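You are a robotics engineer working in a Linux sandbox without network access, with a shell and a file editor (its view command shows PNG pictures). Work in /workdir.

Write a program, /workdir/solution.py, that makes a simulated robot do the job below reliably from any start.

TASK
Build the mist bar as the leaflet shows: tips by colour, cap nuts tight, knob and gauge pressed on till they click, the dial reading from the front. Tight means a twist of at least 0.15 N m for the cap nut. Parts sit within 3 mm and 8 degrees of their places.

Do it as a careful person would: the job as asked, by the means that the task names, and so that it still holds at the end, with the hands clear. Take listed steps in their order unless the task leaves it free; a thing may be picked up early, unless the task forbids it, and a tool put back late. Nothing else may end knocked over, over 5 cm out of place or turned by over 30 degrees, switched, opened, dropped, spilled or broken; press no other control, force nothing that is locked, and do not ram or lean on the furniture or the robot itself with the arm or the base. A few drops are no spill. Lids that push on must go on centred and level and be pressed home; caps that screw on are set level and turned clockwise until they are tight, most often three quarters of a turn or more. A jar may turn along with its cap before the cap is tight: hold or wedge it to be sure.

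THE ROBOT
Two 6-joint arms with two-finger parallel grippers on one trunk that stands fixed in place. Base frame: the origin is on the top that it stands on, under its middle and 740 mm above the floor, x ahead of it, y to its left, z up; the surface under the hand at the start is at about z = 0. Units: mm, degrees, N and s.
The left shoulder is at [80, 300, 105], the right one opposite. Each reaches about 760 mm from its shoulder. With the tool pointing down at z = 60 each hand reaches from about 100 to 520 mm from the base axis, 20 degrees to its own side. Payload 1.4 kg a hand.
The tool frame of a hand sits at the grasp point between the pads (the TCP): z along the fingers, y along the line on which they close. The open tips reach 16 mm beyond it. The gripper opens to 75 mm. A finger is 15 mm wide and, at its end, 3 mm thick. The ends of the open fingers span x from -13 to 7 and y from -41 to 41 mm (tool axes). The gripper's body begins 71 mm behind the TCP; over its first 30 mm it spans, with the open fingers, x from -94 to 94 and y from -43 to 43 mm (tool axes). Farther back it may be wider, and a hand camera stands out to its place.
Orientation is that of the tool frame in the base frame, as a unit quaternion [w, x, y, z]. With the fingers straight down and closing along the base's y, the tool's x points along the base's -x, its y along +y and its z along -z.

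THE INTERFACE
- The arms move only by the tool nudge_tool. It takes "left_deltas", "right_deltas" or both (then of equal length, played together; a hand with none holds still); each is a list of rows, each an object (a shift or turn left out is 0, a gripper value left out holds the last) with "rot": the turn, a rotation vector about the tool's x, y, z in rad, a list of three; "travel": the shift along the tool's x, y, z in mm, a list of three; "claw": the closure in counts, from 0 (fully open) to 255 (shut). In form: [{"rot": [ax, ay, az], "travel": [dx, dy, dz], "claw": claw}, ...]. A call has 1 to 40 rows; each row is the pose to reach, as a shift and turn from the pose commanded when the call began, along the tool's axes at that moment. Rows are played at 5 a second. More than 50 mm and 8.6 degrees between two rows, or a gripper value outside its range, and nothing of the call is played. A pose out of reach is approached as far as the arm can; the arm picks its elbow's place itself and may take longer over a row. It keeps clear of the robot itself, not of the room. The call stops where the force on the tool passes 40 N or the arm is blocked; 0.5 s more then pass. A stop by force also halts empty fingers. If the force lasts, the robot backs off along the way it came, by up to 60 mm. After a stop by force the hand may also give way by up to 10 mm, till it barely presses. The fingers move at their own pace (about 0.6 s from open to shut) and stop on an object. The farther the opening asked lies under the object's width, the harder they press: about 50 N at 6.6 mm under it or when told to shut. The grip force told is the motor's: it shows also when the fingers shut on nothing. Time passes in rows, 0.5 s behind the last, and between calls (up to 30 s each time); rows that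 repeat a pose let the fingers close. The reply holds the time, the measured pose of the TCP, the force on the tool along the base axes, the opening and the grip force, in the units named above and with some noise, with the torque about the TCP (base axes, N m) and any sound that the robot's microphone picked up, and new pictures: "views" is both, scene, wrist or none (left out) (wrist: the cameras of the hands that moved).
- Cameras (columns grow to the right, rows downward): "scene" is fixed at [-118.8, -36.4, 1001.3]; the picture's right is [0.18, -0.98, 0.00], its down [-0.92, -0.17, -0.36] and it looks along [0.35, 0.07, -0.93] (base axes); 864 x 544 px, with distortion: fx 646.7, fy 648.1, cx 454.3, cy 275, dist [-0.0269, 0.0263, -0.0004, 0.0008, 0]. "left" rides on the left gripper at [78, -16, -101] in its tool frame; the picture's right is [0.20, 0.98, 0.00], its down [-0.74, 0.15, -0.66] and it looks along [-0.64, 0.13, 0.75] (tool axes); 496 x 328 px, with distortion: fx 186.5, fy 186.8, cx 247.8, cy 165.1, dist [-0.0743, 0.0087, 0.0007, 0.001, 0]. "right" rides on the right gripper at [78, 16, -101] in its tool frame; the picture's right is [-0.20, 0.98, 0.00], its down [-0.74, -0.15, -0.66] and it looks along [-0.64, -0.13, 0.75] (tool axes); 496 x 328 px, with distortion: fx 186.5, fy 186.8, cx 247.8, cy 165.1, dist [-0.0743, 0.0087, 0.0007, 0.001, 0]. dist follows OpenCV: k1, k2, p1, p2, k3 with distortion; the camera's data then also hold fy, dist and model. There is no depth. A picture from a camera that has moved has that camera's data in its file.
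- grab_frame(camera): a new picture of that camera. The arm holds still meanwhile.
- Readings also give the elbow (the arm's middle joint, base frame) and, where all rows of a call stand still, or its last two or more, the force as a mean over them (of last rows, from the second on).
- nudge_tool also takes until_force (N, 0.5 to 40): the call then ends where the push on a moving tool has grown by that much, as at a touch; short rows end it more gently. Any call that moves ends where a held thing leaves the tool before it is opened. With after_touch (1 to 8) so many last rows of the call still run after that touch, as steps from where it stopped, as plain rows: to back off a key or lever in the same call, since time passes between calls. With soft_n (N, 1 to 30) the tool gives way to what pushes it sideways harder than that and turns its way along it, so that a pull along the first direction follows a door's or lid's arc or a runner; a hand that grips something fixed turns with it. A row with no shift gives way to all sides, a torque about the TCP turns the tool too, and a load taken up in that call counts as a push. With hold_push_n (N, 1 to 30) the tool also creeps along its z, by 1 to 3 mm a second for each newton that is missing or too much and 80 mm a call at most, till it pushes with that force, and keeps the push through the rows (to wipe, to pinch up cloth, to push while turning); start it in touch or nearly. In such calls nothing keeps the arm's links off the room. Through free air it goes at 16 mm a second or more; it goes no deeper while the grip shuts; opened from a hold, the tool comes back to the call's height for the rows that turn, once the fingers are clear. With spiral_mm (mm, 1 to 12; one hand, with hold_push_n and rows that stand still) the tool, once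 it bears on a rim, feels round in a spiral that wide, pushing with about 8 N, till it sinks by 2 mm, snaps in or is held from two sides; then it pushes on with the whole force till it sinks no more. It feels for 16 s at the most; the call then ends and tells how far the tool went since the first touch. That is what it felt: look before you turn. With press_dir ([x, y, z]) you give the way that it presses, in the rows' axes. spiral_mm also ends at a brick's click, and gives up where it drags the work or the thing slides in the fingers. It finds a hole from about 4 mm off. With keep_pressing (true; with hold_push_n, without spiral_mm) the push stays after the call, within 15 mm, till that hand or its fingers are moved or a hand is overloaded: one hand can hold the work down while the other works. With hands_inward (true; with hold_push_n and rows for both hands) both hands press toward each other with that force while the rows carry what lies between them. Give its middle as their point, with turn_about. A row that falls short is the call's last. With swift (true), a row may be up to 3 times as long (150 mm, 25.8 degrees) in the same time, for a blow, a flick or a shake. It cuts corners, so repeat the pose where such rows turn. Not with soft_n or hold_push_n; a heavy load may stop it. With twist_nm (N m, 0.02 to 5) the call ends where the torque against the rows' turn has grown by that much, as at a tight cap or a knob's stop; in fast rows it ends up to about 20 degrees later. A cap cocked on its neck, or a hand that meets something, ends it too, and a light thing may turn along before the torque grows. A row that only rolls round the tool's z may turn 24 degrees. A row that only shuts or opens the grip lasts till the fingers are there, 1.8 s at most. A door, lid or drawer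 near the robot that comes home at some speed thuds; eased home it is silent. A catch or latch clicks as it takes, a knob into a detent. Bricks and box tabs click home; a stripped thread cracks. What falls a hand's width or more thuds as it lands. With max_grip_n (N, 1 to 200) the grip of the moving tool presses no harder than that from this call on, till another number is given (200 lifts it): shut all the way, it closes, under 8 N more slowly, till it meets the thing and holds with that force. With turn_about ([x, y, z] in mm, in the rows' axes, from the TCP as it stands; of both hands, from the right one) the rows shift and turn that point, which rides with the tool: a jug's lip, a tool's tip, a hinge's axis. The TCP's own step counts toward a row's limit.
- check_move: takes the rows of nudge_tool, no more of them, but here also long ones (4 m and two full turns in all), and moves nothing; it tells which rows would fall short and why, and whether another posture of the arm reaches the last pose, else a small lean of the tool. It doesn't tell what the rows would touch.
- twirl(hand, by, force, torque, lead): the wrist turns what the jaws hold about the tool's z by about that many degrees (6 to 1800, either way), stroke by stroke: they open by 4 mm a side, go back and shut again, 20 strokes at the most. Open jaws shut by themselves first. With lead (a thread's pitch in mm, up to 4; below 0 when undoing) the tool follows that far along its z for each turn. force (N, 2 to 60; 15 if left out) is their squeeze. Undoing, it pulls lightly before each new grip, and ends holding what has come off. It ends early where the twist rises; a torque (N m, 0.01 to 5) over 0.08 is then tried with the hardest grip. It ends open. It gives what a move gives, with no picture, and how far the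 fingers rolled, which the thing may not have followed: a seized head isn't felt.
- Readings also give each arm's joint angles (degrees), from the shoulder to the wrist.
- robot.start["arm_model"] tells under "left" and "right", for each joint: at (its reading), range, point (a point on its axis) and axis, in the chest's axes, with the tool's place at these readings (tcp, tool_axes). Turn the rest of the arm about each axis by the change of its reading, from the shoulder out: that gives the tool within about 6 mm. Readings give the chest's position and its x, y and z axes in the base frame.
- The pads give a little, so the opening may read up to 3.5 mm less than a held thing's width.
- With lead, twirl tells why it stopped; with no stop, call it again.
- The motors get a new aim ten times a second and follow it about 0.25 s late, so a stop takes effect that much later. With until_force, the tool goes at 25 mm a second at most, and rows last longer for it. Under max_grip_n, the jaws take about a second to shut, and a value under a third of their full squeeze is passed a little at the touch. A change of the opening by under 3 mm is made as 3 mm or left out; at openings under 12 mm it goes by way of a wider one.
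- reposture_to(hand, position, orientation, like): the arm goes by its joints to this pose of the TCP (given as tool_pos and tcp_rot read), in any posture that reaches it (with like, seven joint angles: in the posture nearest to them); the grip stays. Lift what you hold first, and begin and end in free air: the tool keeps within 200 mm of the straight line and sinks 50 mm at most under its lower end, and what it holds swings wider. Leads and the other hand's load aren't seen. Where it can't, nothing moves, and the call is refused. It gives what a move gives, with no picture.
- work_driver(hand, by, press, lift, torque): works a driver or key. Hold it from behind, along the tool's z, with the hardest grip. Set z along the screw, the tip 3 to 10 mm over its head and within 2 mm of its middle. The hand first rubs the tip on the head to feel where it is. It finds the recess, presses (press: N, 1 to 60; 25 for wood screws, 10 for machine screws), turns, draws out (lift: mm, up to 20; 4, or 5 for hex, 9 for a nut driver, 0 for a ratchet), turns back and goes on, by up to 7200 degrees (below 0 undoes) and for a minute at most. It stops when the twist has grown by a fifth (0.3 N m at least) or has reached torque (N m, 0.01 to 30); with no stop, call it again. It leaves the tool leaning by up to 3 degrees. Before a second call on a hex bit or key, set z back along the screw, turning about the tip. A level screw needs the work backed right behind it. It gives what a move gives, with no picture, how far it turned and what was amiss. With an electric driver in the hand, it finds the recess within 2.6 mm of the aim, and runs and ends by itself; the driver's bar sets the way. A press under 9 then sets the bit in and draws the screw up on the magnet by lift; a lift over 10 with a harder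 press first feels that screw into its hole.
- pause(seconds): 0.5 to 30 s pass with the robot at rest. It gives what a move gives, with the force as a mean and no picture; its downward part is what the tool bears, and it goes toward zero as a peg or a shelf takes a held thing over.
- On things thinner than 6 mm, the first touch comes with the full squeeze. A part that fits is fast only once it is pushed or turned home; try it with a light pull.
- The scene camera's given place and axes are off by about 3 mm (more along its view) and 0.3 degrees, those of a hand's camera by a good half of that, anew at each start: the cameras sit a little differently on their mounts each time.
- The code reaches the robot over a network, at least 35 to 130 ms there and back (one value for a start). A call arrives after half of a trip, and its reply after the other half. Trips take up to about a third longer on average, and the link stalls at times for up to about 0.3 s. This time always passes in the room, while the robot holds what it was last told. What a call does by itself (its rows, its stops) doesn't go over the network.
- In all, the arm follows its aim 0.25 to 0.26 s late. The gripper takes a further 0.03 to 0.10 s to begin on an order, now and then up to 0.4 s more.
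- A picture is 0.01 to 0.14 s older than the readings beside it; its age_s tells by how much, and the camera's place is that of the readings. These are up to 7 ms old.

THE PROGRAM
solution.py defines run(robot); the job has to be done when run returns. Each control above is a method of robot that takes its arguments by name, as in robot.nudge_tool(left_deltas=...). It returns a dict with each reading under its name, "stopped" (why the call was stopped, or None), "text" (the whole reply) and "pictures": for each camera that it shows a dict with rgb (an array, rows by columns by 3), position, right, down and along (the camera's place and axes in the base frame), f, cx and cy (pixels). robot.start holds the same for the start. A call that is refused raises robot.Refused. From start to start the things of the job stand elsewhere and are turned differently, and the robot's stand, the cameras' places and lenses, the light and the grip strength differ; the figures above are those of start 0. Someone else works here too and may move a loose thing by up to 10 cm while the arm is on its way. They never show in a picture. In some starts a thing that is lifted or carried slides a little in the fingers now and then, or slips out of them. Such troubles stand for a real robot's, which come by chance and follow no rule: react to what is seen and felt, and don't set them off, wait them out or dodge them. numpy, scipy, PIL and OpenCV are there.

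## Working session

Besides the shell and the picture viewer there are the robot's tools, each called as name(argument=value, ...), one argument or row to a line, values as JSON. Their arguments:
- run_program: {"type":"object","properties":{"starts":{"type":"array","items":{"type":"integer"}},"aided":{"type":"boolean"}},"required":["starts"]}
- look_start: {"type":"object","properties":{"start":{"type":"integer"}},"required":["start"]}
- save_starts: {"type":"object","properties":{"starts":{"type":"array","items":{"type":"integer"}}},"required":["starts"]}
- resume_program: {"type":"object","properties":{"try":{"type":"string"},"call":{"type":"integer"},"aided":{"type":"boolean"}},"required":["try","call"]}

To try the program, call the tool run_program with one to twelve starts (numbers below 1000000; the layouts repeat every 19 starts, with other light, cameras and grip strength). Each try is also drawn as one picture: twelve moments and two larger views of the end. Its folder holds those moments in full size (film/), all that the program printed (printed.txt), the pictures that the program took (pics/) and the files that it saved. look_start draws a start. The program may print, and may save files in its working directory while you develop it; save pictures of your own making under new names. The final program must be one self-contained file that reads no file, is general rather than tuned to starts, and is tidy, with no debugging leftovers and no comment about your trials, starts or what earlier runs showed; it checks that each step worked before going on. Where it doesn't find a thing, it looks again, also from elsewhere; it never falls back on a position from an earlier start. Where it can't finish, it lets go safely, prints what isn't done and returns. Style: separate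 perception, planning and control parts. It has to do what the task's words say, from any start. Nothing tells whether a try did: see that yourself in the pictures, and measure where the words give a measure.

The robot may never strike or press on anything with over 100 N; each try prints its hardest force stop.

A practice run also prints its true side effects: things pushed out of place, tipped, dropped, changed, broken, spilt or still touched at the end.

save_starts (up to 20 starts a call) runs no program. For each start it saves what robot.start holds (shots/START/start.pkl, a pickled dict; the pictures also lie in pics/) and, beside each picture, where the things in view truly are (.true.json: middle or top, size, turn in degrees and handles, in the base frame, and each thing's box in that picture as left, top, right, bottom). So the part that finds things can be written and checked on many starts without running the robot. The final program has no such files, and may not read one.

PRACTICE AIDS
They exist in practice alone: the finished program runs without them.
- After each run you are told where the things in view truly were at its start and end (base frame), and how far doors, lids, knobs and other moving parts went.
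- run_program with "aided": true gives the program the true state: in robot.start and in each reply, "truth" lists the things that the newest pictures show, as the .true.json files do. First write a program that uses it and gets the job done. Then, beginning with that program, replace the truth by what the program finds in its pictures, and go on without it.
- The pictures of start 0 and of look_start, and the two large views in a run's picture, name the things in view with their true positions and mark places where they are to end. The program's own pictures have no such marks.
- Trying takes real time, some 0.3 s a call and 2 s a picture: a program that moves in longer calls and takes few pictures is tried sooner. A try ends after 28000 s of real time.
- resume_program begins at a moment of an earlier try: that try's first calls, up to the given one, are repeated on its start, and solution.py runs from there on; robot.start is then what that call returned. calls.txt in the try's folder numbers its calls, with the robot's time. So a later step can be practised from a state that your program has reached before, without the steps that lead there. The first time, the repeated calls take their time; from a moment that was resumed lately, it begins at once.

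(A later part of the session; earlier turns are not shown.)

```bash
cd /workdir; cat src/c_pictures.py src/d_calibration.py
```

```text
# =============================================================================
# Perception: pictures, colours and outlines
# =============================================================================

# Colours as log(red / green), log(blue / green) and log brightness, each relative to the table's.
PALETTE = [
    ("table", 0.0, 0.0, 0.0), ("table", 0.0, 0.0, -0.5),
    ("grey", 0.31, 0.21, 0.39), ("grey", 0.31, 0.21, 0.15), ("white", 0.34, 0.15, 0.7),
    ("black", 0.32, 0.19, -0.5), ("black", 0.25, 0.14, -1.2), ("steel", 0.17, 0.09, -0.15),
    ("green", -0.4, -0.36, -0.25), ("orange", 0.9, -0.62, 0.0), ("orange", 0.9, -0.62, -0.7),
    ("red", 1.25, 0.1, -0.35), ("blue", -0.1, 0.75, -0.25), ("yellow", 0.48, -1.15, 0.1),
    ("brass", 0.52, -0.62, -0.1), ("brass", 0.45, -0.7, -0.9), ("brass", 0.15, -0.8, -0.7)]
COLOURS = list(dict.fromkeys(entry[0] for entry in PALETTE))
BRIGHTNESS_WEIGHT = 0.4
# How much a pixel of another colour still speaks for a material.
LOOK_ALIKES = {"yellow": {"brass": 0.7}, "brass": {"yellow": 0.8, "black": 0.3, "steel": 0.2, "orange": 0.4},
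               "steel": {"grey": 0.8, "black": 0.6, "white": 0.5, "table": 0.3}, "white": {"grey": 0.3, "steel": 0.2},
               "black": {"steel": 0.3}, "orange": {"brass": 0.4}}


@lru_cache(maxsize=None)
def credit_for(material):
    """For each colour, how well it fits a material, from 0 to 1."""
    return np.array([1.0 if colour == material else LOOK_ALIKES.get(material, {}).get(colour, 0.0)
                     for colour in COLOURS], "f4")


class Lens:
    """Maps between points in a camera's frame and its pixels."""

    def __init__(self, data):
        self.focal = np.array([data["f"], data["fy"]])
        self.centre = np.array([data["cx"], data["cy"]])
        self.distortion = np.array(data["dist"], float)
        self.height, self.width = data["rgb"].shape[:2]
        matrix = np.array([[data["f"], 0, data["cx"]], [0, data["fy"], data["cy"]], [0, 0, 1]])
        grid = np.mgrid[:self.height, :self.width][::-1].reshape(2, -1).T.astype(float)
        plane = cv2.undistortPoints(grid[:, None], matrix, self.distortion)[:, 0]
        self.rays = unit(np.c_[plane, np.ones(len(plane))]).reshape(self.height, self.width, 3)

    def pixels(self, points):
        depth = np.maximum(points[..., 2], 1e-3)
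        x, y = points[..., 0] / depth, points[..., 1] / depth
        k1, k2, p1, p2, k3 = self.distortion
        square = np.minimum(x * x + y * y, 6.0)
        gain = 1 + square * (k1 + square * (k2 + square * k3))
        bent = np.stack([x * gain + 2 * p1 * x * y + p2 * (square + 2 * x * x),
                         y * gain + 2 * p2 * x * y + p1 * (square + 2 * y * y)], -1)
        return bent.clip(-9, 9) * self.focal + self.centre

    def ray(self, pixel):
        return unit(np.array([ndimage.map_coordinates(self.rays[..., i], np.c_[pixel[::-1]], order=1, mode="nearest")[0]
                              for i in range(3)]))

    def shows(self, pixels, margin=0):
        return ((pixels >= margin) & (pixels <= np.array([self.width, self.height]) - 1 - margin)).all(-1)


class Picture:
    """A hand camera's picture. Its pose follows the arm's newest calibration."""

    def __init__(self, rgb, lens, arm, joints, opening):
        self.rgb, self.lens, self.arm, self.joints, self.opening = rgb, lens, arm, joints, opening
        self.play, self.placed_by = np.zeros(6), None

    @property
    def camera(self):
        if self.placed_by is not self.arm.errors:
            self.placed_by, self.place = self.arm.errors, self.arm.tool(self.joints + self.play) @ self.arm.mount()
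        return self.place

    @property
    def tool(self):
        return self.camera @ inverse(self.arm.mount())

    @property
    def eye(self):
        return self.camera[:3, 3]

    def pixels(self, points):
        return self.lens.pixels((np.asarray(points, float) - self.eye) @ self.camera[:3, :3])

    def ray(self, pixel):
        return self.camera[:3, :3] @ self.lens.ray(pixel)

    def at_height(self, pixel, height):
        """The point at that height which the pixel shows."""
        ray = self.ray(pixel)
        return self.eye + ray * (height - self.eye[2]) / min(ray[2], -0.05)

    def mm_per_pixel(self, point):
        return norm(point - self.eye) / self.lens.focal[0]

    def gripper(self):
        tool = self.tool
        return [(solid, tool @ frame) for solid, frame in gripper_solids(self.opening)]

    @cached_property
    def table_colour(self):
        sample = self.rgb[::3, ::3].reshape(-1, 3).astype("f4")
        greenish = (sample[:, 1] > 1.15 * sample[:, 0]) & (sample[:, 1] > 1.03 * sample[:, 2]) & (sample[:, 1] > 40)
        rough = np.median(sample[greenish], 0) if greenish.sum() > 50 else np.array([80, 112, 92], "f4")
        return rough.astype("f4")

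    @cached_property
    def colours(self):
        """The index in COLOURS of each pixel."""
        logs = np.log((cv2.GaussianBlur(self.rgb.astype("f4"), (0, 0), 0.6) + 4) / (self.table_colour + 4))
        features = logs @ np.array([[1, -1, 0], [0, -1, 1], [BRIGHTNESS_WEIGHT / 3] * 3], "f4").T
        samples = np.array([entry[1:] for entry in PALETTE], "f4") * (1, 1, BRIGHTNESS_WEIGHT)
        nearest = (features @ samples.T - (samples ** 2).sum(1) / 2).argmax(-1)
        return np.array([COLOURS.index(entry[0]) for entry in PALETTE], "u1")[nearest]


@lru_cache(maxsize=12)
def smoothed(picture):
    """The picture at a standard brightness, and the products of its gradients."""
    image = cv2.GaussianBlur(picture.rgb.astype("f4"), (0, 0), 0.6) * (110 / picture.table_colour[1])
    across, down = cv2.Sobel(image, cv2.CV_32F, 1, 0) / 8, cv2.Sobel(image, cv2.CV_32F, 0, 1) / 8
    return image, np.dstack([(across * across).sum(2), (across * down).sum(2), (down * down).sum(2)])


def nearest_hit(eye, rays, solids):
    """Distance along each ray to the first of some solids, each given with its pose."""
    nearest = np.full(len(rays), np.inf)
    for solid, frame in solids:
        towards = apply(frame, solid.middle) - eye
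        near = np.flatnonzero(towards @ towards - np.maximum(rays @ towards, 0) ** 2 < solid.bound ** 2)
        if len(near):
            distance, _ = solid.cast(apply(inverse(frame), eye), rays[near] @ frame[:3, :3])
            nearest[near] = np.minimum(nearest[near], distance)
    return nearest


@dataclass
class Outline:
    """The visible edges of a solid at some pose, as a picture should show them."""
    points: np.ndarray    # in the solid's frame
    pixels: np.ndarray
    normals: np.ndarray
    share: float          # of the edges that nothing else hides


def outline_of(picture, solid, frame, others):
    gap = 1.5 * picture.mm_per_pixel(apply(frame, solid.middle))
    points, tangents = solid.edges(apply(inverse(frame), picture.eye), gap)
    placed = apply(frame, points)
    rays, distances = unit(placed - picture.eye), norm(placed - picture.eye, axis=1)
    pixels = picture.pixels(placed)
    along = unit(picture.pixels(apply(frame, points + 0.01 * tangents)) - pixels)
    own = nearest_hit(picture.eye, rays, [(solid, frame)]) > distances - 1.0
    clear = own & picture.lens.shows(pixels, 5)
    for side in (-1, 1):
        beside = unit(rays + side * 1.2 / picture.lens.focal[0] * picture.camera[:3, 0])
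        clear &= nearest_hit(picture.eye, beside, others) > distances - 1.5
    return Outline(points[clear], pixels[clear], along[clear, ::-1] * (1, -1), clear.sum() / max(own.sum(), 1))


def edge_scores(picture, outline, reach):
    """For each whole-pixel shift up to `reach`, how well the picture's edges follow the outline (-1 to 1)."""
    shifts = np.arange(-reach, reach + 1)
    columns, rows = outline.pixels.round().astype(int).T
    products = smoothed(picture)[1][(rows[:, None, None] + shifts[:, None]).clip(0, picture.lens.height - 1),
                                    (columns[:, None, None] + shifts).clip(0, picture.lens.width - 1)]
    x, y = outline.normals.T
    across = np.einsum("nijk,nk->nij", products, np.c_[x * x, 2 * x * y, y * y].astype("f4"))
    whole = products[..., 0] + products[..., 2]
    return ((2 * across - whole) / (whole + 50)).mean(0)


def edge_offsets(picture, pixels, normals, reach=1.5):
    """How far along its normal the picture's edge lies from each pixel, and how distinct it is (0 to 1)."""
    steps = np.arange(-reach - 1, reach + 1.01, 0.5)
    lines = pixels[:, None] + steps[:, None] * normals[:, None]
    along = 0.6 * normals[:, None, ::-1] * (1, -1)
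    profiles = sum(cv2.remap(smoothed(picture)[0], (lines + side * along).astype("f4"), None, cv2.INTER_CUBIC)
                   for side in (-1, 1)) / 2
    slopes = norm(profiles[:, 2:] - profiles[:, :-2], axis=2)
    before, here, after = slopes[:, :-2], slopes[:, 1:-1], slopes[:, 2:]
    merit = np.sqrt(here) * ((here >= before) & (here >= after)) * np.exp(-0.75 * (steps[2:-2] / reach) ** 2)
    best = np.arange(len(pixels)), merit.argmax(1)
    between = 0.25 * (before - after)[best] / np.minimum((before - 2 * here + after)[best], -1e-6)
    weights = ((here[best] - 4) / 14).clip(0, 1) * (merit[best] > 0)
    return steps[2:-2][best[1]] + between.clip(-0.25, 0.25), weights


def colour_scores(picture, shape, frame, others, reach):
    """For each whole-pixel shift up to `reach`, how well the colours fit a part at that pose (up to 1)."""
    middle = apply(frame, shape.middle)
    size = int(1.5 * shape.bound / picture.mm_per_pixel(middle)) + 4
    column, row = picture.pixels(middle).round().astype(int)
    rows, columns = (np.arange(at - size - reach, at + size + reach + 1).clip(0, count - 1)
                     for at, count in ((row, picture.lens.height), (column, picture.lens.width)))
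    inner = np.ix_(rows[reach:len(rows) - reach], columns[reach:len(columns) - reach])
    rays = picture.lens.rays[inner].reshape(-1, 3) @ picture.camera[:3, :3].T
    distance, bands = shape.cast(apply(inverse(frame), picture.eye), rays @ frame[:3, :3])
    square = (2 * size + 1,) * 2
    inside = np.isfinite(distance).reshape(square)
    behind = np.where(np.isfinite(distance), distance - 1.5, norm(middle - picture.eye) + shape.bound)
    free = (nearest_hit(picture.eye, rays, others) > behind).reshape(square)
    shown, seen = inside & free, picture.colours[np.ix_(rows, columns)]
    scores = np.zeros((2 * reach + 1,) * 2, "f4")
    for material in set(shape.materials):
        mine = (np.array(shape.materials)[bands] == material).reshape(square) & shown
        weights = mine.astype("f4")
        if material != "steel":
            weights -= 0.8 * (ndimage.binary_dilation(mine, iterations=4) & free
                              & ~ndimage.binary_dilation(inside))
        scores += cv2.matchTemplate(credit_for(material)[seen], weights, cv2.TM_CCORR)
    return scores / max(shown.sum(), 1)


@dataclass
class Sighting:
    """Where a picture shows the middle of a solid."""
    picture: Picture
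    point: np.ndarray       # where that middle was expected
    pixel: np.ndarray
    precision: np.ndarray   # inverse covariance of the pixel
    edge_score: float
    colour_score: float
    share: float

    @property
    def score(self):
        return self.edge_score + self.colour_score


def sight(picture, solid, frame, others, reach):
    """Looks for a solid up to `reach` pixels from where it should be; None if too little of it is in view."""
    middle = apply(frame, solid.middle)
    if not picture.lens.shows(picture.pixels(middle), 6):
        return None
    outline = outline_of(picture, solid, frame, others)
    if outline.share < 0.3 or len(outline.pixels) < 10:
        return None
    edges = edge_scores(picture, outline, reach)
    colours = colour_scores(picture, solid, frame, others, reach) if isinstance(solid, Turned) else 0 * edges
    best = np.unravel_index((edges + colours).argmax(), edges.shape)
    shift = np.array(best[::-1], float) - reach
    for _ in range(2):
        offsets, weights = edge_offsets(picture, outline.pixels + shift, outline.normals)
        step = np.zeros(2)
        for _ in range(4):
            trust = weights / (1 + ((offsets - outline.normals @ step) / 0.7) ** 2)
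            information = outline.normals.T @ (trust[:, None] * outline.normals) + np.eye(2)
            step = np.linalg.solve(information, outline.normals.T @ (trust * offsets))
        shift += step
    precision = np.linalg.inv(0.5 * np.linalg.inv(information) + 0.12 ** 2 * np.eye(2))
    return Sighting(picture, middle, picture.pixels(middle) + shift, precision,
                    float(edges[best]), float(colours[best]), outline.share)


def fitted(picture, shape, frame, others, motions):
    """The pose near `frame` whose outline lies on the picture's edges.

    `motions` are the steps that the pose may take, each of about its likely size.
    """
    amounts = np.zeros(len(motions))
    for reach in (2.5, 1.5, 1.5):
        outline = outline_of(picture, shape, moved(frame, amounts @ motions), others)
        if len(outline.pixels) < 10:
            break
        offsets, weights = edge_offsets(picture, outline.pixels, outline.normals, reach)
        _, slopes = jacobian(lambda each: (picture.pixels(apply(moved(frame, each @ motions), outline.points))
                                           * outline.normals).sum(1), amounts)
        step = 0 * amounts
        for _ in range(4):
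            trust = weights / (1 + ((offsets - slopes @ step) / 0.7) ** 2)
            step = np.linalg.solve(slopes.T @ (trust[:, None] * slopes) + np.eye(len(step)),
                                   slopes.T @ (trust * offsets) - amounts)
        amounts = amounts + step
    return moved(frame, amounts @ motions)


def pivot(frame, point, axis):
    """The step of a frame that turns it about an axis through a point, by the axis' length."""
    return np.r_[np.cross(axis, frame[:3, 3] - point), axis]


# =============================================================================
# Perception: finding the bar and calibrating the arms
# =============================================================================

@dataclass(eq=False)
class Fixture:
    """Something on the table that is not to be moved."""
    blocks: list   # solids, each with its pose in the fixture's frame
    pose: np.ndarray
    layout: BoardLayout = None

    def solids(self):
        return [(solid, self.pose @ frame) for solid, frame in self.blocks]


@dataclass(eq=False)
class Mark:
    """A point of a thing (or, with no thing, of the tool) and where a picture shows it."""
    thing: object
    point: np.ndarray
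    picture: Picture
    pixel: np.ndarray
    precision: np.ndarray


def adjust(marks, rounds=4):
    """Fits the arms' errors, each picture's joint play and the things' places to the marks."""
    pictures = list(dict.fromkeys(mark.picture for mark in marks))
    arms = list(dict.fromkeys(picture.arm for picture in pictures))
    things = list(dict.fromkeys(mark.thing for mark in marks if mark.thing))
    spreads = [Arm.ERROR_SPREAD] * len(arms) + [Arm.PLAY] * len(pictures) + [np.array([30, 30, 0.2])] * len(things)
    ends = np.cumsum([len(spread) for spread in spreads])
    slots = {owner: np.arange(end - len(spread), end)
             for owner, spread, end in zip(arms + pictures + things, spreads, ends)}
    for _ in range(rounds):
        normal = np.diag(np.concatenate(spreads) ** -2.0)
        pull = -normal @ np.concatenate([arm.errors for arm in arms] + [picture.play for picture in pictures]
                                        + [np.zeros(3 * len(things))])
        for arm in arms:
            own = [picture for picture in pictures if picture.arm is arm]
            for picture, variants in zip(own, varied_poses(arm, own)):
                for mark in (mark for mark in marks if mark.picture is picture):
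                    miss, slopes = mark_slopes(mark, *variants)
                    weight = mark.precision / (1 + miss @ mark.precision @ miss / 9)
                    used = np.concatenate([slots[owner] for owner in (arm, picture, mark.thing) if owner])
                    normal[np.ix_(used, used)] += slopes.T @ weight @ slopes
                    pull[used] += slopes.T @ weight @ miss
        step = np.linalg.solve(normal, pull)
        for arm in arms:
            arm.errors = arm.errors + step[slots[arm]]
        for picture in pictures:
            picture.play = picture.play + step[slots[picture]]
        for thing in things:
            x, y, yaw = step[slots[thing]]
            thing.pose = moved(thing.pose, np.array([x, y, 0, 0, 0, yaw]))


NUDGE = 1e-4  # the step of numerical derivatives


def varied_poses(arm, pictures):
    """For each picture, the tool's and the mount's poses: as they are, then with each unknown nudged."""
    joints = np.array([picture.joints + picture.play for picture in pictures])
    errors = arm.errors + NUDGE * np.eye(len(arm.errors) + 1, len(arm.errors), -1)
    tools = [arm.tool(joints, each) for each in errors] + [arm.tool(joints + each) for each in NUDGE * np.eye(6)]
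    mounts = np.array([arm.mount(each) for each in errors] + [arm.mount()] * 6)
    return [(each, mounts) for each in np.stack(tools, 1)]


def mark_slopes(mark, tools, mounts):
    """How far a mark lies from its predicted pixel, and how that pixel moves with each unknown."""
    cameras, points = mounts, np.tile(mark.point, (len(mounts), 1))
    if mark.thing:
        place = apply(mark.thing.pose, mark.point)
        nudges = NUDGE * np.array([X_AXIS, Y_AXIS, np.cross(Z_AXIS, place - mark.thing.pose[:3, 3])])
        cameras = np.concatenate([tools @ mounts, [tools[0] @ mounts[0]] * 3])
        points = place + np.vstack([0 * points, nudges])
    pixels = mark.picture.lens.pixels(np.einsum("ni,nij->nj", points - cameras[:, :3, 3], cameras[:, :3, :3]))
    return mark.pixel - pixels[0], (pixels[1:] - pixels[0]).T / NUDGE


def finger_marks(picture):
    """The fingertips, which tell how the camera sits on its mount."""
    marks = []
    for side, (tip, _) in FINGERS.items():
        frame = pose(side * picture.opening / 2 * Y_AXIS)
        other = [(piece, picture.tool @ inverse(frame)) for piece in FINGERS[-side]]
        seen = sight(picture, tip, picture.tool @ frame, other, 8)
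        if seen and seen.edge_score > 0.25:
            marks.append(Mark(None, apply(frame, tip.middle), picture, seen.pixel, seen.precision))
    return marks


def stripes_in(picture):
    """Coloured patches of about the size of those on the bar, as (colour, middle, direction)."""
    stripes = []
    for colour in TIP_COLOURS:
        mask = credit_for(colour)[picture.colours] > 0.5
        labels, _ = ndimage.label(mask)
        for number, area in enumerate(ndimage.find_objects(labels), 1):
            rows, columns = np.nonzero(labels[area] == number)
            rays = picture.lens.rays[rows + area[0].start, columns + area[1].start] @ picture.camera[:3, :3].T
            if len(rows) < 25 or rays[:, 2].max() > -0.3:
                continue
            points = picture.eye + rays * (BAR_TOP - picture.eye[2]) / rays[:, 2:]
            variances, directions = np.linalg.eigh(np.cov(points[:, :2].T))
            width, length = np.sqrt(12 * variances.clip(0))
            if 25 < length < 58 and 5 < width < 0.55 * length:
                stripes.append((colour, points.mean(0), directions[:, 1]))
    return stripes


def patch_row_in(picture):
    """The bar's three patches from left to right as (colour, middle), if the picture shows them all."""
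    for row in itertools.combinations(stripes_in(picture), 3):
        row = sorted(row, key=lambda stripe: -stripe[1][1])
        left, middle, right = (stripe[1] for stripe in row)
        if (len({stripe[0] for stripe in row}) == 3 and abs(norm(left - right) - 120) < 22
                and norm((left + right) / 2 - middle) < 9
                and all(abs(stripe[2] @ unit(left - right)[:2]) > 0.9 for stripe in row)):
            return [stripe[:2] for stripe in row]
    return None


def find_bar(pictures):
    """The bar, the colours of its patches and rough marks for them; None if no picture shows the patches."""
    rows = {picture: row for picture in pictures if (row := patch_row_in(picture))}
    if not rows:
        return None
    orders = [tuple(colour for colour, _ in row) for row in rows.values()]
    colours = max(orders, key=orders.count)
    rows = {picture: row for (picture, row), order in zip(rows.items(), orders) if order == colours}
    places = np.median([[middle for _, middle in row] for row in rows.values()], 0)
    heading = flat_pose(*places[1, :2], heading_of(places[0] - places[2]) - np.pi / 2)
    blocks = [(block, pose()) for block in BAR_BLOCKS] + list(zip(PORT_SHAPES, map(pose, PORT_PLACES)))
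    bar = Fixture(blocks, heading @ pose(-PATCH_PLACES[1] * (1, 1, 0)))
    marks = [Mark(bar, place, picture, picture.pixels(middle), np.eye(2) / 1.5 ** 2)
             for picture, row in rows.items() for place, (_, middle) in zip(PATCH_PLACES, row)]
    return bar, colours, marks


def port_marks(picture, bar, reach):
    """The bar's empty ports, as far as the picture shows them."""
    marks = []
    for shape, place in zip(PORT_SHAPES, PORT_PLACES):
        others = picture.gripper() + [(solid, frame) for solid, frame in bar.solids() if solid is not shape]
        seen = sight(picture, shape, bar.pose @ pose(place), others, reach)
        if seen and seen.share > 0.5 and seen.edge_score > 0.25 and seen.colour_score > 0.4:
            marks.append(Mark(bar, place + shape.middle, picture, seen.pixel, seen.precision))
    return marks
```

```bash
cd /workdir; cat src/e_things.py
```

```text
# =============================================================================
# Perception: finding the boards, the leaflet and the parts
# =============================================================================

CELL = 2.0
TABLE_X, TABLE_Y = np.arange(0, 640, CELL), np.arange(-720, 720, CELL)
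TABLE_GRID = np.stack(np.meshgrid(TABLE_X, TABLE_Y, indexing="ij"), -1)


def top_view(pictures, height, solids):
    """For each cell of a level plane, the share of each colour in the pictures that show it."""
    votes = np.zeros(TABLE_GRID.shape[:2] + (len(COLOURS),), "f4")
    for picture in pictures:
        distance = np.hypot(flat_distance(TABLE_GRID, picture.eye), picture.eye[2] - height)
        rows, columns = np.nonzero(distance < 460)
        pixels = picture.pixels(np.c_[TABLE_GRID[rows, columns], np.full(len(rows), height)])
        shown = picture.lens.shows(pixels)
        rows, columns, (across, down) = rows[shown], columns[shown], pixels[shown].round().astype(int).T
        rays = picture.lens.rays[::4, ::4] @ picture.camera[:3, :3].T
        depth = nearest_hit(picture.eye, rays.reshape(-1, 3), solids + picture.gripper()).reshape(rays.shape[:2])
        clear = ndimage.minimum_filter(depth, 3)[down // 4, across // 4] > distance[rows, columns] - 6
        votes[rows, columns, picture.colours[down, across]] += clear * (200 / distance[rows, columns]) ** 2
    return votes / (votes.sum(-1, keepdims=True) + 0.05)


def share_of(view, *colours):
    return view[..., [COLOURS.index(colour) for colour in colours]].sum(-1)


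def read_cells(image, points):
    """The values of a top view at some points."""
    cells = (np.asarray(points)[..., :2] - TABLE_GRID[0, 0]) / CELL
    return ndimage.map_coordinates(image, np.moveaxis(cells, -1, 0), order=1)


def best_rectangle(inside, outside, size, yaws):
    """The pose and score of the rectangle that `inside` fills best while `outside` surrounds it."""
    steps = np.arange(-norm(size) // 2 - 14, norm(size) // 2 + 15, CELL)
    grid = np.stack(np.meshgrid(steps, steps, [0], indexing="ij"), -1)[:, :, 0] - steps.mean() * np.array([1, 1, 0])
    best = -np.inf, None
    for yaw in yaws:
        beyond = (np.abs(grid @ turn(yaw * Z_AXIS))[..., :2] - np.array(size) / 2).max(-1)
        bands = (beyond > -10) & (beyond <= 0), (beyond > 0) & (beyond < 10)
        scores = sum(cv2.filter2D(image, -1, band.astype("f4") / band.sum(), borderType=cv2.BORDER_CONSTANT)
                     for image, band in zip((inside, outside), bands)) / 2
        if scores.max() > best[0]:
            best = scores.max(), flat_pose(*TABLE_GRID[np.unravel_index(scores.argmax(), scores.shape)], yaw)
    return best


def find_leaflet(low_view):
    """The leaflet, by the line on which it meets the table; None if there is none."""
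    paper = share_of(low_view, "white", "grey") * (TABLE_GRID[..., 0] > 330)
    score, frame = best_rectangle(paper, share_of(low_view, "table"), (30, LEAFLET_WIDTH), rad(np.arange(-30, 31)))
    return Fixture([(LEAFLET_BLOCK, pose())], frame @ pose(-12 * X_AXIS)) if score > 0.5 else None


def find_boards(low_view, strip_view):
    """The boards, from top views at the heights of their plates and of their strips."""
    def likelihood(board):
        """Dark holes tell which board it is and which way round; in doubt, its strip is at the back."""
        return read_cells(dark, apply(board.pose, board.layout.holes)).mean() + 0.2 * board.pose[0, 1]

    grey, table = (share_of(low_view + strip_view, *colours) / 2 for colours in (("grey", "white"), ("table",)))
    dark = cv2.blur(share_of(strip_view, "black"), (3, 3))
    boards = []
    for _ in BOARD_LAYOUTS:
        score, frame = best_rectangle(grey, table, BOARD_SIZE, rad(np.arange(0, 180, 2)))
        if score < 0.6:
            break
        grey[flat_distance(TABLE_GRID, frame[:3, 3]) < 90] = 0
        choices = [Fixture(BOARD_BLOCKS + layout.pegs, frame @ flat_pose(0, 0, yaw), layout)
                   for layout in BOARD_LAYOUTS for yaw in (0, np.pi)]
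        boards.append(max(choices, key=likelihood))
    return boards


@dataclass(eq=False)
class Part:
    kind: Kind
    pose: np.ndarray
    score: float = 0.0

    @property
    def middle(self):
        return apply(self.pose, self.kind.shape.middle)

    @property
    def axis(self):
        return self.pose[:3, 2]

    def solids(self):
        return [(self.kind.shape, self.pose)]


FAIR_SCORE, GOOD_SCORE, SURE_SCORE = 0.7, 1.1, 1.35  # of sightings
POINTING_ERROR = 0.5  # pixels by which a calibrated picture may be off


def nearest_views(pictures, point, solids, count):
    """The pictures with the closest clear view of a point."""
    def clear(picture):
        way = point - picture.eye
        return (picture.lens.shows(picture.pixels(point), 8)
                and nearest_hit(picture.eye, unit(way)[None], solids + picture.gripper())[0] > norm(way) - 15)
    return list(itertools.islice(filter(clear, sorted(pictures, key=lambda picture: norm(picture.eye - point))), count))


def best_shift(sightings, spread, error=POINTING_ERROR):
    """The shift of the things sighted that fits the sightings best, if it is about as large as `spread`."""
    shift = np.zeros(3)
    for tolerance in (np.inf, 9, 9):
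        normal, pull = np.diag(np.array(spread, float) ** -2), np.zeros(3)
        for seen in sightings:
            pixel, slopes = jacobian(seen.picture.pixels, seen.point + shift)
            weight, miss = np.linalg.inv(np.linalg.inv(seen.precision) + error ** 2 * np.eye(2)), seen.pixel - pixel
            weight /= 1 + miss @ weight @ miss / tolerance
            normal, pull = normal + slopes.T @ weight @ slopes, pull + slopes.T @ weight @ (miss + slopes @ shift)
        shift = np.linalg.solve(normal, pull)
    return shift


def located(part, views, solids, reach):
    """The part, shifted by up to `reach` mm along the table to where the pictures show it, and scored there."""
    def sightings(frame, reach):
        found = [sight(view, part.kind.shape, frame, solids + view.gripper(),
                       int(np.ceil(reach / view.mm_per_pixel(part.middle)))) for view in views]
        return [seen for seen in found if seen]
    fair = [seen for seen in sightings(part.pose, reach) if seen.score > FAIR_SCORE]
    if not fair:
        return Part(part.kind, part.pose)
    frame = shifted(part.pose, best_shift(fair, (30, 30, 0.01)))
    if abs(part.axis[2]) < 0.9:
        motions = np.array([np.r_[X_AXIS, 0, 0, 0], np.r_[Y_AXIS, 0, 0, 0],
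                            pivot(frame, apply(frame, part.kind.shape.middle), 0.2 * Z_AXIS)])
        frame = fitted(fair[0].picture, part.kind.shape, frame, solids + fair[0].picture.gripper(), motions)
    scores = sorted((seen.score for seen in sightings(frame, 0.5)), reverse=True)
    return Part(part.kind, frame, float(np.mean(scores[:max(2, len(scores) - 1)] or 0)))


def colour_spots(kind, views):
    """Points where the top views show a spot of the kind's colour, the most distinct first."""
    size = 2 * int(kind.shape.radius / CELL / 1.5) + 1
    shares = [view @ credit_for(kind.colour) ** 3 for view in views.values()]
    contrast = np.array([cv2.blur(share, (size, size)) - cv2.blur(share, (3 * size,) * 2) for share in shares])
    best = contrast.max(0)
    rows, columns = np.nonzero((best == ndimage.maximum_filter(best, size + 2)) & (best > 0.15))
    heights = np.array(list(views))[contrast[:, rows, columns].argmax(0)]
    return np.c_[TABLE_GRID[rows, columns], heights][np.argsort(-best[rows, columns])]


class Scene:
    """What is known of the things on the table."""

    VIEW_HEIGHTS = 3, STRIP_TOP, 24, 40

    def __init__(self, arms):
        self.robot_solids = [(MAST, pose())] + [(ARM_FOOT, pose(arm.base)) for arm in arms]
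        self.bar = self.leaflet = self.patch_colours = self.bare_table = None
        self.boards, self.loose, self.marks = [], [], []
        self.stacks = [[] for _ in PORT_PLACES]  # the parts on each port

    @property
    def fitted(self):
        return [part for stack in self.stacks for part in stack]

    def fixed_solids(self):
        fixtures = [fixture for fixture in (self.bar, self.leaflet, *self.boards) if fixture]
        return self.robot_solids + [solid for fixture in fixtures for solid in fixture.solids()]

    def solids(self, without=None):
        return self.fixed_solids() + [solid for part in self.loose + self.fitted if part is not without
                                      for solid in part.solids()]

    def port(self, number):
        """The pose of a port's mouth."""
        return self.bar.pose @ pose(PORT_PLACES[number])

    def on_table(self, point, margin=0):
        return abs(point[1] - self.bar.pose[1, 3]) < TABLE_HALF_WIDTH - margin

    def calibrate(self, pictures):
        """Finds the bar and calibrates the arms against it. Tells whether that worked."""
        found = find_bar(pictures)
        if found is None:
            return False
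        self.bar, self.patch_colours, patches = found
        fingers = [mark for picture in pictures if picture.opening > 10 for mark in finger_marks(picture)]
        adjust(fingers + patches, 6)
        for reach in (8, 3):
            self.marks = fingers + [mark for picture in pictures for mark in port_marks(picture, self.bar, reach)]
            adjust(self.marks)
        return True

    def port_sightings(self, arm):
        return sum(mark.thing is self.bar and mark.picture.arm is arm for mark in self.marks)

    def bar_shift(self, picture, held=()):
        """How far the ports lie from their known places, as this one picture has it."""
        sightings = []
        for number, shape in enumerate(PORT_SHAPES):
            others = [solid for solid in self.solids() if solid[0] is not shape] + picture.gripper() + list(held)
            seen = sight(picture, shape, self.port(number), others, 4)
            if seen and seen.edge_score > 0.3 and seen.colour_score > 0.3:
                sightings.append(seen)
        return best_shift(sightings, (2, 2, 2), 0.2)

    def mouth(self, picture, number, held):
        """The point on the table under a port's axis, or under the peg that stands in it, as this picture has it."""
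        shift = self.bar_shift(picture, held)
        for peg in (part for part in self.stacks[number] if part.kind in (STRAINER, SPOOL)):
            seen = sight(picture, peg.kind.shape, shifted(peg.pose, shift), self.solids(peg) + picture.gripper() + held, 2)
            if seen and seen.score > GOOD_SCORE:
                shift = shift + best_shift([seen], (0.4, 0.4, 0.01), 0.2)
        return self.port(number)[:3, 3] * (1, 1, 0) + shift

    def refine_calibration(self, pictures):
        """Adds the standing parts to the marks, which carries the calibration to all of the table."""
        for part in (part for part in self.loose if part.axis[2] > 0.99 and part.score > GOOD_SCORE):
            solids = self.solids(without=part)
            for picture in nearest_views(pictures, part.middle, solids, 10):
                seen = sight(picture, part.kind.shape, part.pose, solids + picture.gripper(), 3)
                if seen and seen.score > GOOD_SCORE and seen.share > 0.8 and norm(picture.eye - part.middle) < 400:
                    self.marks.append(Mark(part, part.kind.shape.middle, picture, seen.pixel, seen.precision))
        adjust(self.marks)

    def find_fixtures(self, pictures):
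        low_view, strip_view = (top_view(pictures, height, self.robot_solids + self.bar.solids())
                                for height in self.VIEW_HEIGHTS[:2])
        self.bare_table = share_of(low_view, "table") > 0.6
        self.leaflet = find_leaflet(low_view)
        self.boards = find_boards(low_view, strip_view)

    def missing(self, kind):
        return kind.count - sum(part.kind is kind for part in self.loose + self.fitted)

    def find_parts(self, pictures):
        """Looks in the pictures for all parts whose place is not known."""
        tall = self.robot_solids + [solid for fixture in (self.bar, self.leaflet) if fixture for solid in fixture.solids()]
        views = {height: top_view(pictures, height, tall) for height in self.VIEW_HEIGHTS}
        found = []
        for kind in filter(self.missing, KINDS):
            own = []
            points = filter(self.may_hold_part, [*self.seats(kind), *colour_spots(kind, views)])
            for point in itertools.islice(points, 8 + 4 * kind.count):
                if sum(part.score > SURE_SCORE for part in own) >= self.missing(kind):
                    break
                part = self.examine(kind, point, pictures)
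                rivals = [other for other in own if flat_distance(part.middle, other.middle) < 11]
                if part.score > max([FAIR_SCORE] + [other.score for other in rivals]) and self.may_hold_part(part.middle):
                    own = [other for other in own if other not in rivals] + [part]
            found += own
        for part in sorted(found, key=lambda part: -part.score):
            if self.missing(part.kind) and self.may_hold_part(part.middle):
                self.loose.append(part)

    def may_hold_part(self, point):
        """Whether a point is on the table and clear of everything known that may look like a part."""
        point = np.r_[point[:2], 20]
        holes = [apply(board.pose, hole) for board in self.boards for hole in board.layout.holes]
        taken = holes + [part.middle for part in self.loose] + [self.port(number)[:3, 3] for number in range(5)]
        solids = self.robot_solids + self.bar.solids()[1:] + (self.leaflet.solids() if self.leaflet else [])
        return self.on_table(point) and flat_distance(taken, point).min() > 11 and clearances(point[None], solids)[0] > 3

    def seats(self, kind):
        """The places where the boards hold parts of a kind."""
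        return [apply(board.pose, seat) for board in self.boards for owner, seat in board.layout.seats if owner is kind]

    def floor_at(self, point):
        """The height of the level surface on which a part would rest at a point."""
        flats = [solid for solid in self.fixed_solids() if isinstance(solid[0], Convex)]
        return max(0.0, 100 - nearest_hit(np.r_[point[:2], 100], -Z_AXIS[None], flats)[0])

    def poses_at(self, kind, point):
        """The poses in which a part may rest with its colour at a point of the table."""
        for seat in self.seats(kind):
            if flat_distance(seat, point) < 9:
                return [pose(seat)]
        shape, floor = kind.shape, self.floor_at(point)
        coloured = [band for band, material in enumerate(shape.materials) if material == kind.colour]
        along = np.mean(shape.profile[coloured, 1]) - shape.middle[2]
        rotations = [(turn(yaw * Z_AXIS) @ turn(lean * Y_AXIS), height) for lean, height in shape.rests()
                     for yaw in rad(np.arange(0, 360, 24) if np.sin(lean) > 0.1 else [0])]
        return [pose(np.r_[point[:2] - along * rotation[:2, 2], floor + height] - rotation @ shape.middle, rotation)
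                for rotation, height in rotations]

    def examine(self, kind, point, pictures):
        """The best reading of the pictures as a part of this kind near a point."""
        solids = self.solids()
        views = nearest_views(pictures, point, solids, 5)
        guesses = [located(Part(kind, frame), views[:1], solids, 8) for frame in self.poses_at(kind, point)]
        guesses = sorted(guesses, key=lambda part: -part.score - abs(part.axis[2]) ** 9)[:4]
        return max((located(part, views, solids, 5) for part in guesses), key=lambda part: part.score + 0.04 * part.axis[2])


class Hold:
    """A part between the fingers."""

    def __init__(self, picture, part):
        self.kind, self.grip = part.kind, inverse(picture.tool) @ part.pose
        self.height_known = False

    def corners(self):
        """Points that enclose the part, in the tool's frame."""
        shape = self.kind.shape
        return apply(self.grip, list(itertools.product(*[(-shape.radius, shape.radius)] * 2, (shape.bottom, shape.top))))

    def motions(self, tool, slide, swing):
        """The steps that the part can take between the pads."""
        frame, (x, y, z) = tool @ self.grip, tool[:3, :3].T
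        steps = [np.r_[size * axis, 0, 0, 0] for size, axis in ((0.7, x), (0.4, y), (slide, z))]
        return np.array(steps + [pivot(frame, apply(frame, self.kind.grip.height * Z_AXIS), swing * y)])

    def seen_in(self, picture, solids):
        """The part's pose as the picture shows it, after following any slip in the fingers; None if it is not there."""
        tool, shape, others = picture.tool, self.kind.shape, solids + picture.gripper()
        seen = sight(picture, shape, tool @ self.grip, others, 3)
        if not seen or seen.score < FAIR_SCORE or norm(seen.pixel - picture.pixels(seen.point)) > 2:
            swings = [moved(tool @ self.grip, self.motions(tool, 0, swing)[-1]) for swing in rad(np.arange(-60, 61, 10))]
            found = [(seen, frame) for frame in swings if (seen := sight(picture, shape, frame, others, 12))]
            seen, frame = max(found, default=(None, None), key=lambda each: each[0].score + 0.3 * each[1][:3, 2] @ tool[:3, :3] @ self.grip[:3, 2])
            if not seen or seen.score < FAIR_SCORE:
                return None
            self.grip, self.height_known = inverse(tool) @ shifted(frame, best_shift([seen], (1, 1, 3))), False
            self.grip = inverse(tool) @ fitted(picture, shape, tool @ self.grip, others, self.motions(tool, 2, 0.1))
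        return fitted(picture, shape, tool @ self.grip, others, self.motions(tool, 0.3, 0.02))

    def stands_at(self, picture, frame, height):
        """Takes note of the true height of the part's foot, which one camera can't tell from its distance."""
        ray = unit(frame[:3, 3] - picture.eye)
        self.grip = inverse(picture.tool) @ shifted(frame, ray * (height - frame[2, 3]) / ray[2])
        self.height_known = True
```

```bash
cd /workdir; cat src/f_planning.py src/g_control.py
```

```text
# =============================================================================
# Planning: grasps, detours over the table, and paths
# =============================================================================

DOWNWARD = np.diag([-1.0, 1.0, -1.0])
TRAVEL_HEIGHT = 88.0          # of the lowest point of the hand and of what it holds
SPINS = rad(np.arange(0, 360, 15))
UPRIGHT_TILTS, OTHER_TILTS = rad([0, -10, 10, 20, 30]), rad(np.arange(-48, 49, 8))
DETOUR_COST = 6.0


def pointing(yaw, tilt=0.0):
    """The orientation of a tool whose fingers point down and lean by `tilt` toward the heading `yaw`."""
    return turn(yaw * Z_AXIS) @ turn(-tilt * Y_AXIS) @ DOWNWARD


@lru_cache(maxsize=None)
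def gripper_points(openings):
    """Points that cover the gripper at some openings, and the extra room that each should have."""
    pieces = [(piece.surface(gap) + side * opening / 2 * Y_AXIS, room) for opening in openings for side in FINGERS
              for piece, gap, room in zip(FINGERS[side], (5, 11), (0, 1))]
    pieces += [(block.surface(35), 8) for block in GRIPPER_BLOCKS]
    return np.vstack([points for points, _ in pieces]), np.concatenate([[room] * len(points) for points, room in pieces])


def room_around(arm, tools, openings, solids):
    """For each tool pose, how much room the gripper and its camera have to spare."""
    points, needed = gripper_points(openings)
    camera = apply(arm.nominal_mount, CAMERA_BLOCK.corners)
    points, needed = np.vstack([points, camera]), np.r_[needed, [8] * len(camera)]
    placed = points @ np.swapaxes(tools[:, :3, :3], 1, 2) + tools[:, None, :3, 3]
    return (np.minimum(clearances(placed, solids), placed[..., 2]) - needed).min(1)


def reach_costs(arm, tools):
    """For each tool pose, how awkward it is for the arm; inf where it is out of reach."""
    joints = arm.solve(tools)
    miss = arm.tool(joints) - tools
    low, high = arm.usable_limits()
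    spare = deg(np.minimum(joints - low, high - joints)).min(-1)
    reached = (norm(miss[..., :3, 3], axis=-1) < 0.5) & (np.abs(miss[..., :3, :3]).max((-1, -2)) < 0.005) & (spare > 1.5)
    return np.where(reached, (10 - spare).clip(0) ** 2 / 20 + 0.4 * joints[..., 5] ** 2, np.inf)


def pose_costs(arm, tools, openings, solids):
    """For each tool pose, how hard it is to work there, coming from above; inf where it can't be done."""
    costs = np.full(len(tools), np.inf)
    near = np.flatnonzero((tools[:, 2, 2] < -0.55) & (flat_distance(tools[:, :3, 3], arm.base) < 700))
    if len(near):
        costs[near] = reach_costs(arm, np.array([tools[near], raised(tools[near], 30)])).max(0)
    reached = np.flatnonzero(np.isfinite(costs))
    if len(reached):
        room = room_around(arm, tools[reached], openings, solids)
        costs[reached] += np.where(room > 0.3, (6 - room).clip(0) ** 2 / 4, np.inf)
    return costs


def stances(frame):
    """The poses that look the same as this one for a round part, and have a level y for the pads to close along."""
    axis = frame[:3, 2]
    if abs(axis[2]) > 0.95:
        return [frame @ flat_pose(0, 0, spin) for spin in SPINS]
    across = unit(np.cross(Z_AXIS, axis))
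    return [pose(frame[:3, 3], np.c_[np.cross(side * across, axis), side * across, axis]) for side in (-1, 1)]


def grasp_at(kind, stance, tilt, floor):
    """The tool's pose for taking a part, with the fingertips as deep as the floor allows."""
    rotation = pointing(heading_of(stance[:3, 1]) - np.pi / 2, tilt)
    tool = pose(apply(stance, kind.grip.height * Z_AXIS) + (kind.grip.depth - FINGER_REACH) * rotation[:, 2], rotation)
    lowest = max(floor + 1, apply(stance, kind.grip.height * Z_AXIS)[2] - kind.grip.depth)
    return shifted(tool, (lowest - apply(tool, FINGERTIP)[:, 2].min()) * rotation[:, 2] / rotation[2, 2])


@dataclass
class Move:
    """One hand takes a part and brings it to another pose."""
    arm: Arm
    part: Part
    grasp: np.ndarray     # the tool's pose when it takes the part
    opening: float        # of the fingers as they come down
    goal: np.ndarray      # the part's pose at the end
    release: np.ndarray   # the tool's pose there
    cost: float


class Planner:
    """Chooses the arm, the grasp and any detours by which a part gets to its place."""

    def __init__(self, scene, arms):
        self.scene, self.arms = scene, arms

    def grasps(self, part, arm, tilts):
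        """For each way of holding the part, the best grasp, as (grip, tool pose, opening, cost).

        The grip is the tool's pose in the part's frame.
        """
        kind, solids, floor = part.kind, self.scene.solids(without=part), self.scene.floor_at(part.middle)
        frames = stances(part.pose)
        groups = [frames] if len(frames) > 2 and kind is not GAUGE else [[frame] for frame in frames]
        for group, tilt in itertools.product(groups, tilts):
            tools = np.array([grasp_at(kind, frame, tilt, floor) for frame in group])
            openings = [kind.grip.width + spare for spare in (14, 8)]
            costs = np.array([pose_costs(arm, tools, (opening, kind.grip.width), solids) + extra
                              for opening, extra in zip(openings, (0, 1.5))])
            width, best = np.unravel_index(costs.argmin(), costs.shape)
            if np.isfinite(costs.min()):
                grip = inverse(part.pose if kind is GAUGE else group[best]) @ tools[best]
                yield grip, tools[best], openings[width], costs.min()

    def moves(self, part, goals, short=0.0):
        """For each arm and goal, the best move there, if there is one. The hand lets go `short` above the goal."""
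        kind, solids = part.kind, self.scene.solids(without=part)
        upright = part.axis[2] > 0.95
        tilts = OTHER_TILTS if not upright else UPRIGHT_TILTS
        best = {}
        for arm in self.arms:
            for grip, grasp, opening, cost in self.grasps(part, arm, tilts):
                lean = deg(np.arccos(-grasp[2, 2].clip(-1, 1)))
                for number, goal in enumerate(goals):
                    frames = np.array([goal] if kind is GAUGE else stances(goal))
                    costs = cost + (lean / 10) ** 2 * upright + pose_costs(
                        arm, raised(frames @ grip, short), (kind.grip.width + 8,), solids)
                    if costs.min() < getattr(best.get((arm, number)), "cost", np.inf):
                        frame = frames[costs.argmin()]
                        best[arm, number] = Move(arm, part, grasp, opening, frame, frame @ grip, costs.min())
        return sorted(best.values(), key=lambda move: move.cost)

    def free_spots(self, part, arms, count):
        """Open places on the table that the arms reach with ease."""
        points = np.pad(TABLE_GRID[::8, ::8], ((0, 0), (0, 0), (0, 1)), constant_values=2)
        bare = ndimage.distance_transform_edt(self.scene.bare_table)[::8, ::8] * CELL
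        room = clearances(points, self.scene.solids(without=part), 70.0)
        awkward = sum((np.abs(flat_distance(points, arm.base) - 300) - 70).clip(0) for arm in arms)
        merit = np.where((bare > 12) & (room > 20), room - 0.4 * awkward - 0.03 * flat_distance(points, part.middle), -np.inf)
        spots = []
        while len(spots) < count and np.isfinite(merit.max()):
            spots.append(points[np.unravel_index(merit.argmax(), merit.shape)] * (1, 1, 0))
            merit[flat_distance(points, spots[-1]) < 45] = -np.inf
        return spots


def above(tool, held=()):
    """The tool pose, raised if need be till the gripper and the points that it holds are at travel height."""
    lowest = apply(tool, np.vstack([gripper_points((40,))[0], *held]))[:, 2].min()
    return raised(tool, max(0.0, TRAVEL_HEIGHT - lowest))


def route(arm, start, end, solids):
    """Joint readings that lead from one raised posture to another, drawn in and up where that is needed."""
    shares = np.linspace(0, 1, 25)[:, None]
    plain = start + shares * (end - start)
    tools = arm.tool(plain)
    tools[:, 2, 3] = np.linspace(tools[0, 2, 3], tools[-1, 2, 3], len(tools))
    inward = unit((arm.base - tools[:, :3, 3]) * (1, 1, 0))
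    choices = []
    for pull, lift in ((0, 0), (50, 10), (100, 30), (150, 60), (-50, 30), (-100, 60)):
        path = arm.solve(shifted(tools, np.sin(np.pi * shares) * (pull * inward + lift * Z_AXIS)), plain)
        room = room_around(arm, arm.tool(path), (40,), solids)
        choices.append((room.min(), path[1:]))
        if room.min() > min(12, room[0] - 1, room[-1] - 1):
            break
    return max(choices, key=lambda choice: choice[0])[1]


def arm_solids(arm, joints, opening):
    """An arm's links and gripper as obstacles, each with its pose."""
    ends = arm.chain(joints)[1][[1, 2, 3, 5]]
    links = [(cylinder(50, norm(end - start)), pose(start, turn_onto(Z_AXIS, unit(end - start))))
             for start, end in zip(ends, ends[1:])]
    tool = arm.tool(joints)
    return links + [(solid, tool @ frame) for solid, frame in gripper_solids(opening)]


# =============================================================================
# Control: moving one hand
# =============================================================================

FULL_OPENING = 75.0
ROWS_PER_CALL = 20
SHOULDER, WRIST = [1], [3, 4]  # the joints that lift the tool, and those that swing it sideways
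JOINT_LAG = rad([0.17, 0.24, 0.2, 0.27, 0.2, 0.2])  # by which friction keeps each joint behind its aim


class Hand:
    """One arm with its gripper and camera. All poses given to it are true poses."""

    def __init__(self, robot, side):
        self.robot, self.side = robot, side
        start, view = robot.start, robot.start["pictures"][side]
        self.arm = Arm(start["arm_model"][side], pose(start["chest position"], squared_up(start["chest axes"])), None)
        self.arm.nominal_mount = inverse(self.arm.home_tool) @ self.read_camera(view)
        self.lens = Lens(view)
        self.take_in(start)
        self.aim = self.joints

    @staticmethod
    def read_camera(view):
        return pose(view["position"], squared_up([view["right"], view["down"], view["along"]]))

    def take_in(self, reply):
        """Updates the hand's state from a reply."""
        w, x, y, z = reply[self.side + "_tcp_rot"]
        reading = pose(reply[self.side + "_tool_pos"], Rotation.from_quat([x, y, z, w]).as_matrix())
        view = (reply.get("pictures") or {}).get(self.side)
        if view:
            reading[:3, :3] = (self.read_camera(view) @ inverse(self.arm.nominal_mount))[:3, :3]
        joints = rad(reply[self.side + "_joint angles"])[self.arm.real]
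        self.joints = self.arm.solve_read(reading, joints, (joints - 0.1, joints + 0.1), 3)
        self.opening = reply[self.side + "_width"]
        self.reply = reply
        self.picture = Picture(view["rgb"], self.lens, self.arm, self.joints, self.opening) if view else None

    @property
    def tool(self):
        return self.arm.tool(self.joints)

    def play(self, path, opening=None, look=False, **options):
        """Sends the aim along a path of joint readings, one row each. Tells whether all rows were played."""
        for first in range(0, len(path), ROWS_PER_CALL):
            piece = np.array(path[first:first + ROWS_PER_CALL])
            steps = inverse(self.arm.read_tool(self.aim)) @ self.arm.read_tool(piece)
            rows = [{"travel": step[:3, 3].tolist(), "rot": turn_vector(step[:3, :3]).tolist()} for step in steps]
            if opening is not None:
                for row in rows:
                    row["claw"] = int(round(255 * np.clip(1 - opening / FULL_OPENING, 0, 1)))
            views = "wrist" if look and first + ROWS_PER_CALL >= len(path) else "none"
            self.take_in(self.robot.nudge_tool(**{self.side + "_deltas": rows}, views=views, **options))
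            self.aim = piece[-1]
            if self.reply["stopped"]:
                self.relax()
                return False
        return True

    def relax(self):
        """Sets the aim to where the hand is, as a stopped call leaves the aim at an unknown place."""
        why, self.aim = self.reply["stopped"], self.joints
        reading = self.arm.read_tool(self.aim)
        self.take_in(self.robot.reposture_to(
            hand=self.side, position=reading[:3, 3].tolist(), like=self.reply[self.side + "_joint angles"],
            orientation=np.roll(Rotation.from_matrix(reading[:3, :3]).as_quat(), 1).tolist()))
        self.reply["stopped"] = why

    def hold(self, rows=1, **options):
        return self.play([self.aim] * rows, **options)

    def look(self):
        """A picture from where the hand is now."""
        if self.picture is None:
            self.hold(look=True)
        return self.picture

    def follow(self, waypoints, speed=150.0, **options):
        """Goes smoothly through closely spaced joint readings, at most at `speed` mm a second."""
        waypoints = np.vstack([self.aim, waypoints])
        tools = self.arm.read_tool(waypoints)
        turns = Rotation.from_matrix(tools[1:, :3, :3] @ np.swapaxes(tools[:-1, :3, :3], 1, 2)).magnitude()
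        rows = np.maximum(norm(np.diff(tools[:, :3, 3], axis=0), axis=1) / (0.2 * speed), turns / rad(7))
        progress = np.r_[0, np.cumsum(rows + 1e-9)]
        pace = np.minimum(1, 0.4 + 0.3 * np.arange(500))
        paces = next(paces for paces in (np.minimum(pace[:count], pace[:count][::-1]) for count in range(1, 500))
                     if paces.sum() >= progress[-1])
        marks = np.cumsum(paces) / paces.sum() * progress[-1]
        path = np.stack([np.interp(marks, progress, joint) for joint in waypoints.T], -1)
        return self.play(list(path) + [path[-1]] * options.get("look", False), **options)

    def aim_for(self, joints):
        """The aim that should bring the joints to rest at these readings, given their friction."""
        way = joints - self.joints
        lag = self.aim - self.joints
        lag = np.sign(way) * np.clip(np.sign(way) * lag, 0.5 * JOINT_LAG, 3 * JOINT_LAG)
        lag = np.where(np.abs(way) > rad(0.7), np.sign(way) * JOINT_LAG, lag)
        aim = np.where(np.abs(way) > rad(0.04), joints + lag, self.aim)
        return aim.clip(*self.arm.limits)

    def glide(self, target, speed=60.0, **options):
        """Moves the tool along a straight line."""
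        start = self.tool
        step = step_between(start, target)
        shares = np.linspace(0, 1, 2 + int(norm(step[:3]) / 8 + norm(step[3:]) / 0.1))[1:]
        path = self.arm.solve(np.array([moved(start, share * step) for share in shares]),
                              np.tile(self.joints, (len(shares), 1)))
        return self.follow(path + self.aim_for(path[-1]) - path[-1], speed, **options)

    def settle(self, target, across=0.5, along=1.0, tries=5, **options):
        """Glides till the TCP is within `across` of the target sideways and `along` in height."""
        for _ in range(tries):
            miss = target[:3, 3] - self.tool[:3, 3]
            if norm(miss[:2]) < across and abs(miss[2]) < along:
                return True
            if not self.glide(target, **options):
                break
        return False

    def slopes(self, point):
        """For each joint, how a point that rides with the tool moves as the joint turns."""
        _, points, axes = self.arm.chain(self.arm.true_joints(self.joints, self.arm.errors))
        return np.cross(axes, point - self.arm.drift(self.arm.errors) - points)

    def inch(self, point, shift, moving, rows=1, **options):
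        """Shifts a point that rides with the tool by turning only some joints. Friction keeps the others still."""
        way = np.zeros(6)
        way[moving] = np.linalg.lstsq(self.slopes(point)[moving].T, shift, rcond=None)[0]
        aim = np.where(np.abs(way) > rad(0.06), self.aim_for(self.joints + way), self.joints)
        return self.play([aim - way * (1 - row / rows) for row in range(1, rows + 1)], **options)

    def wiggle(self, size=rad(1.2), **options):
        """Stirs with the wrist, which works a part that has caught its hole further in."""
        angles = np.arange(0, 4 * np.pi, np.pi / 3)
        path = np.tile(self.aim, (len(angles) + 1, 1))
        path[:-1, WRIST] += size * np.c_[np.cos(angles), np.sin(angles)]
        return self.play(list(path), **options)

    def ease(self):
        """Takes the strain off the joints, so that the hand does not spring when it lets go."""
        self.play([self.joints])

    def close(self, force):
        self.hold(2, opening=0, max_grip_n=force, look=True)

    def open(self, opening):
        self.hold(2, opening=opening)
```

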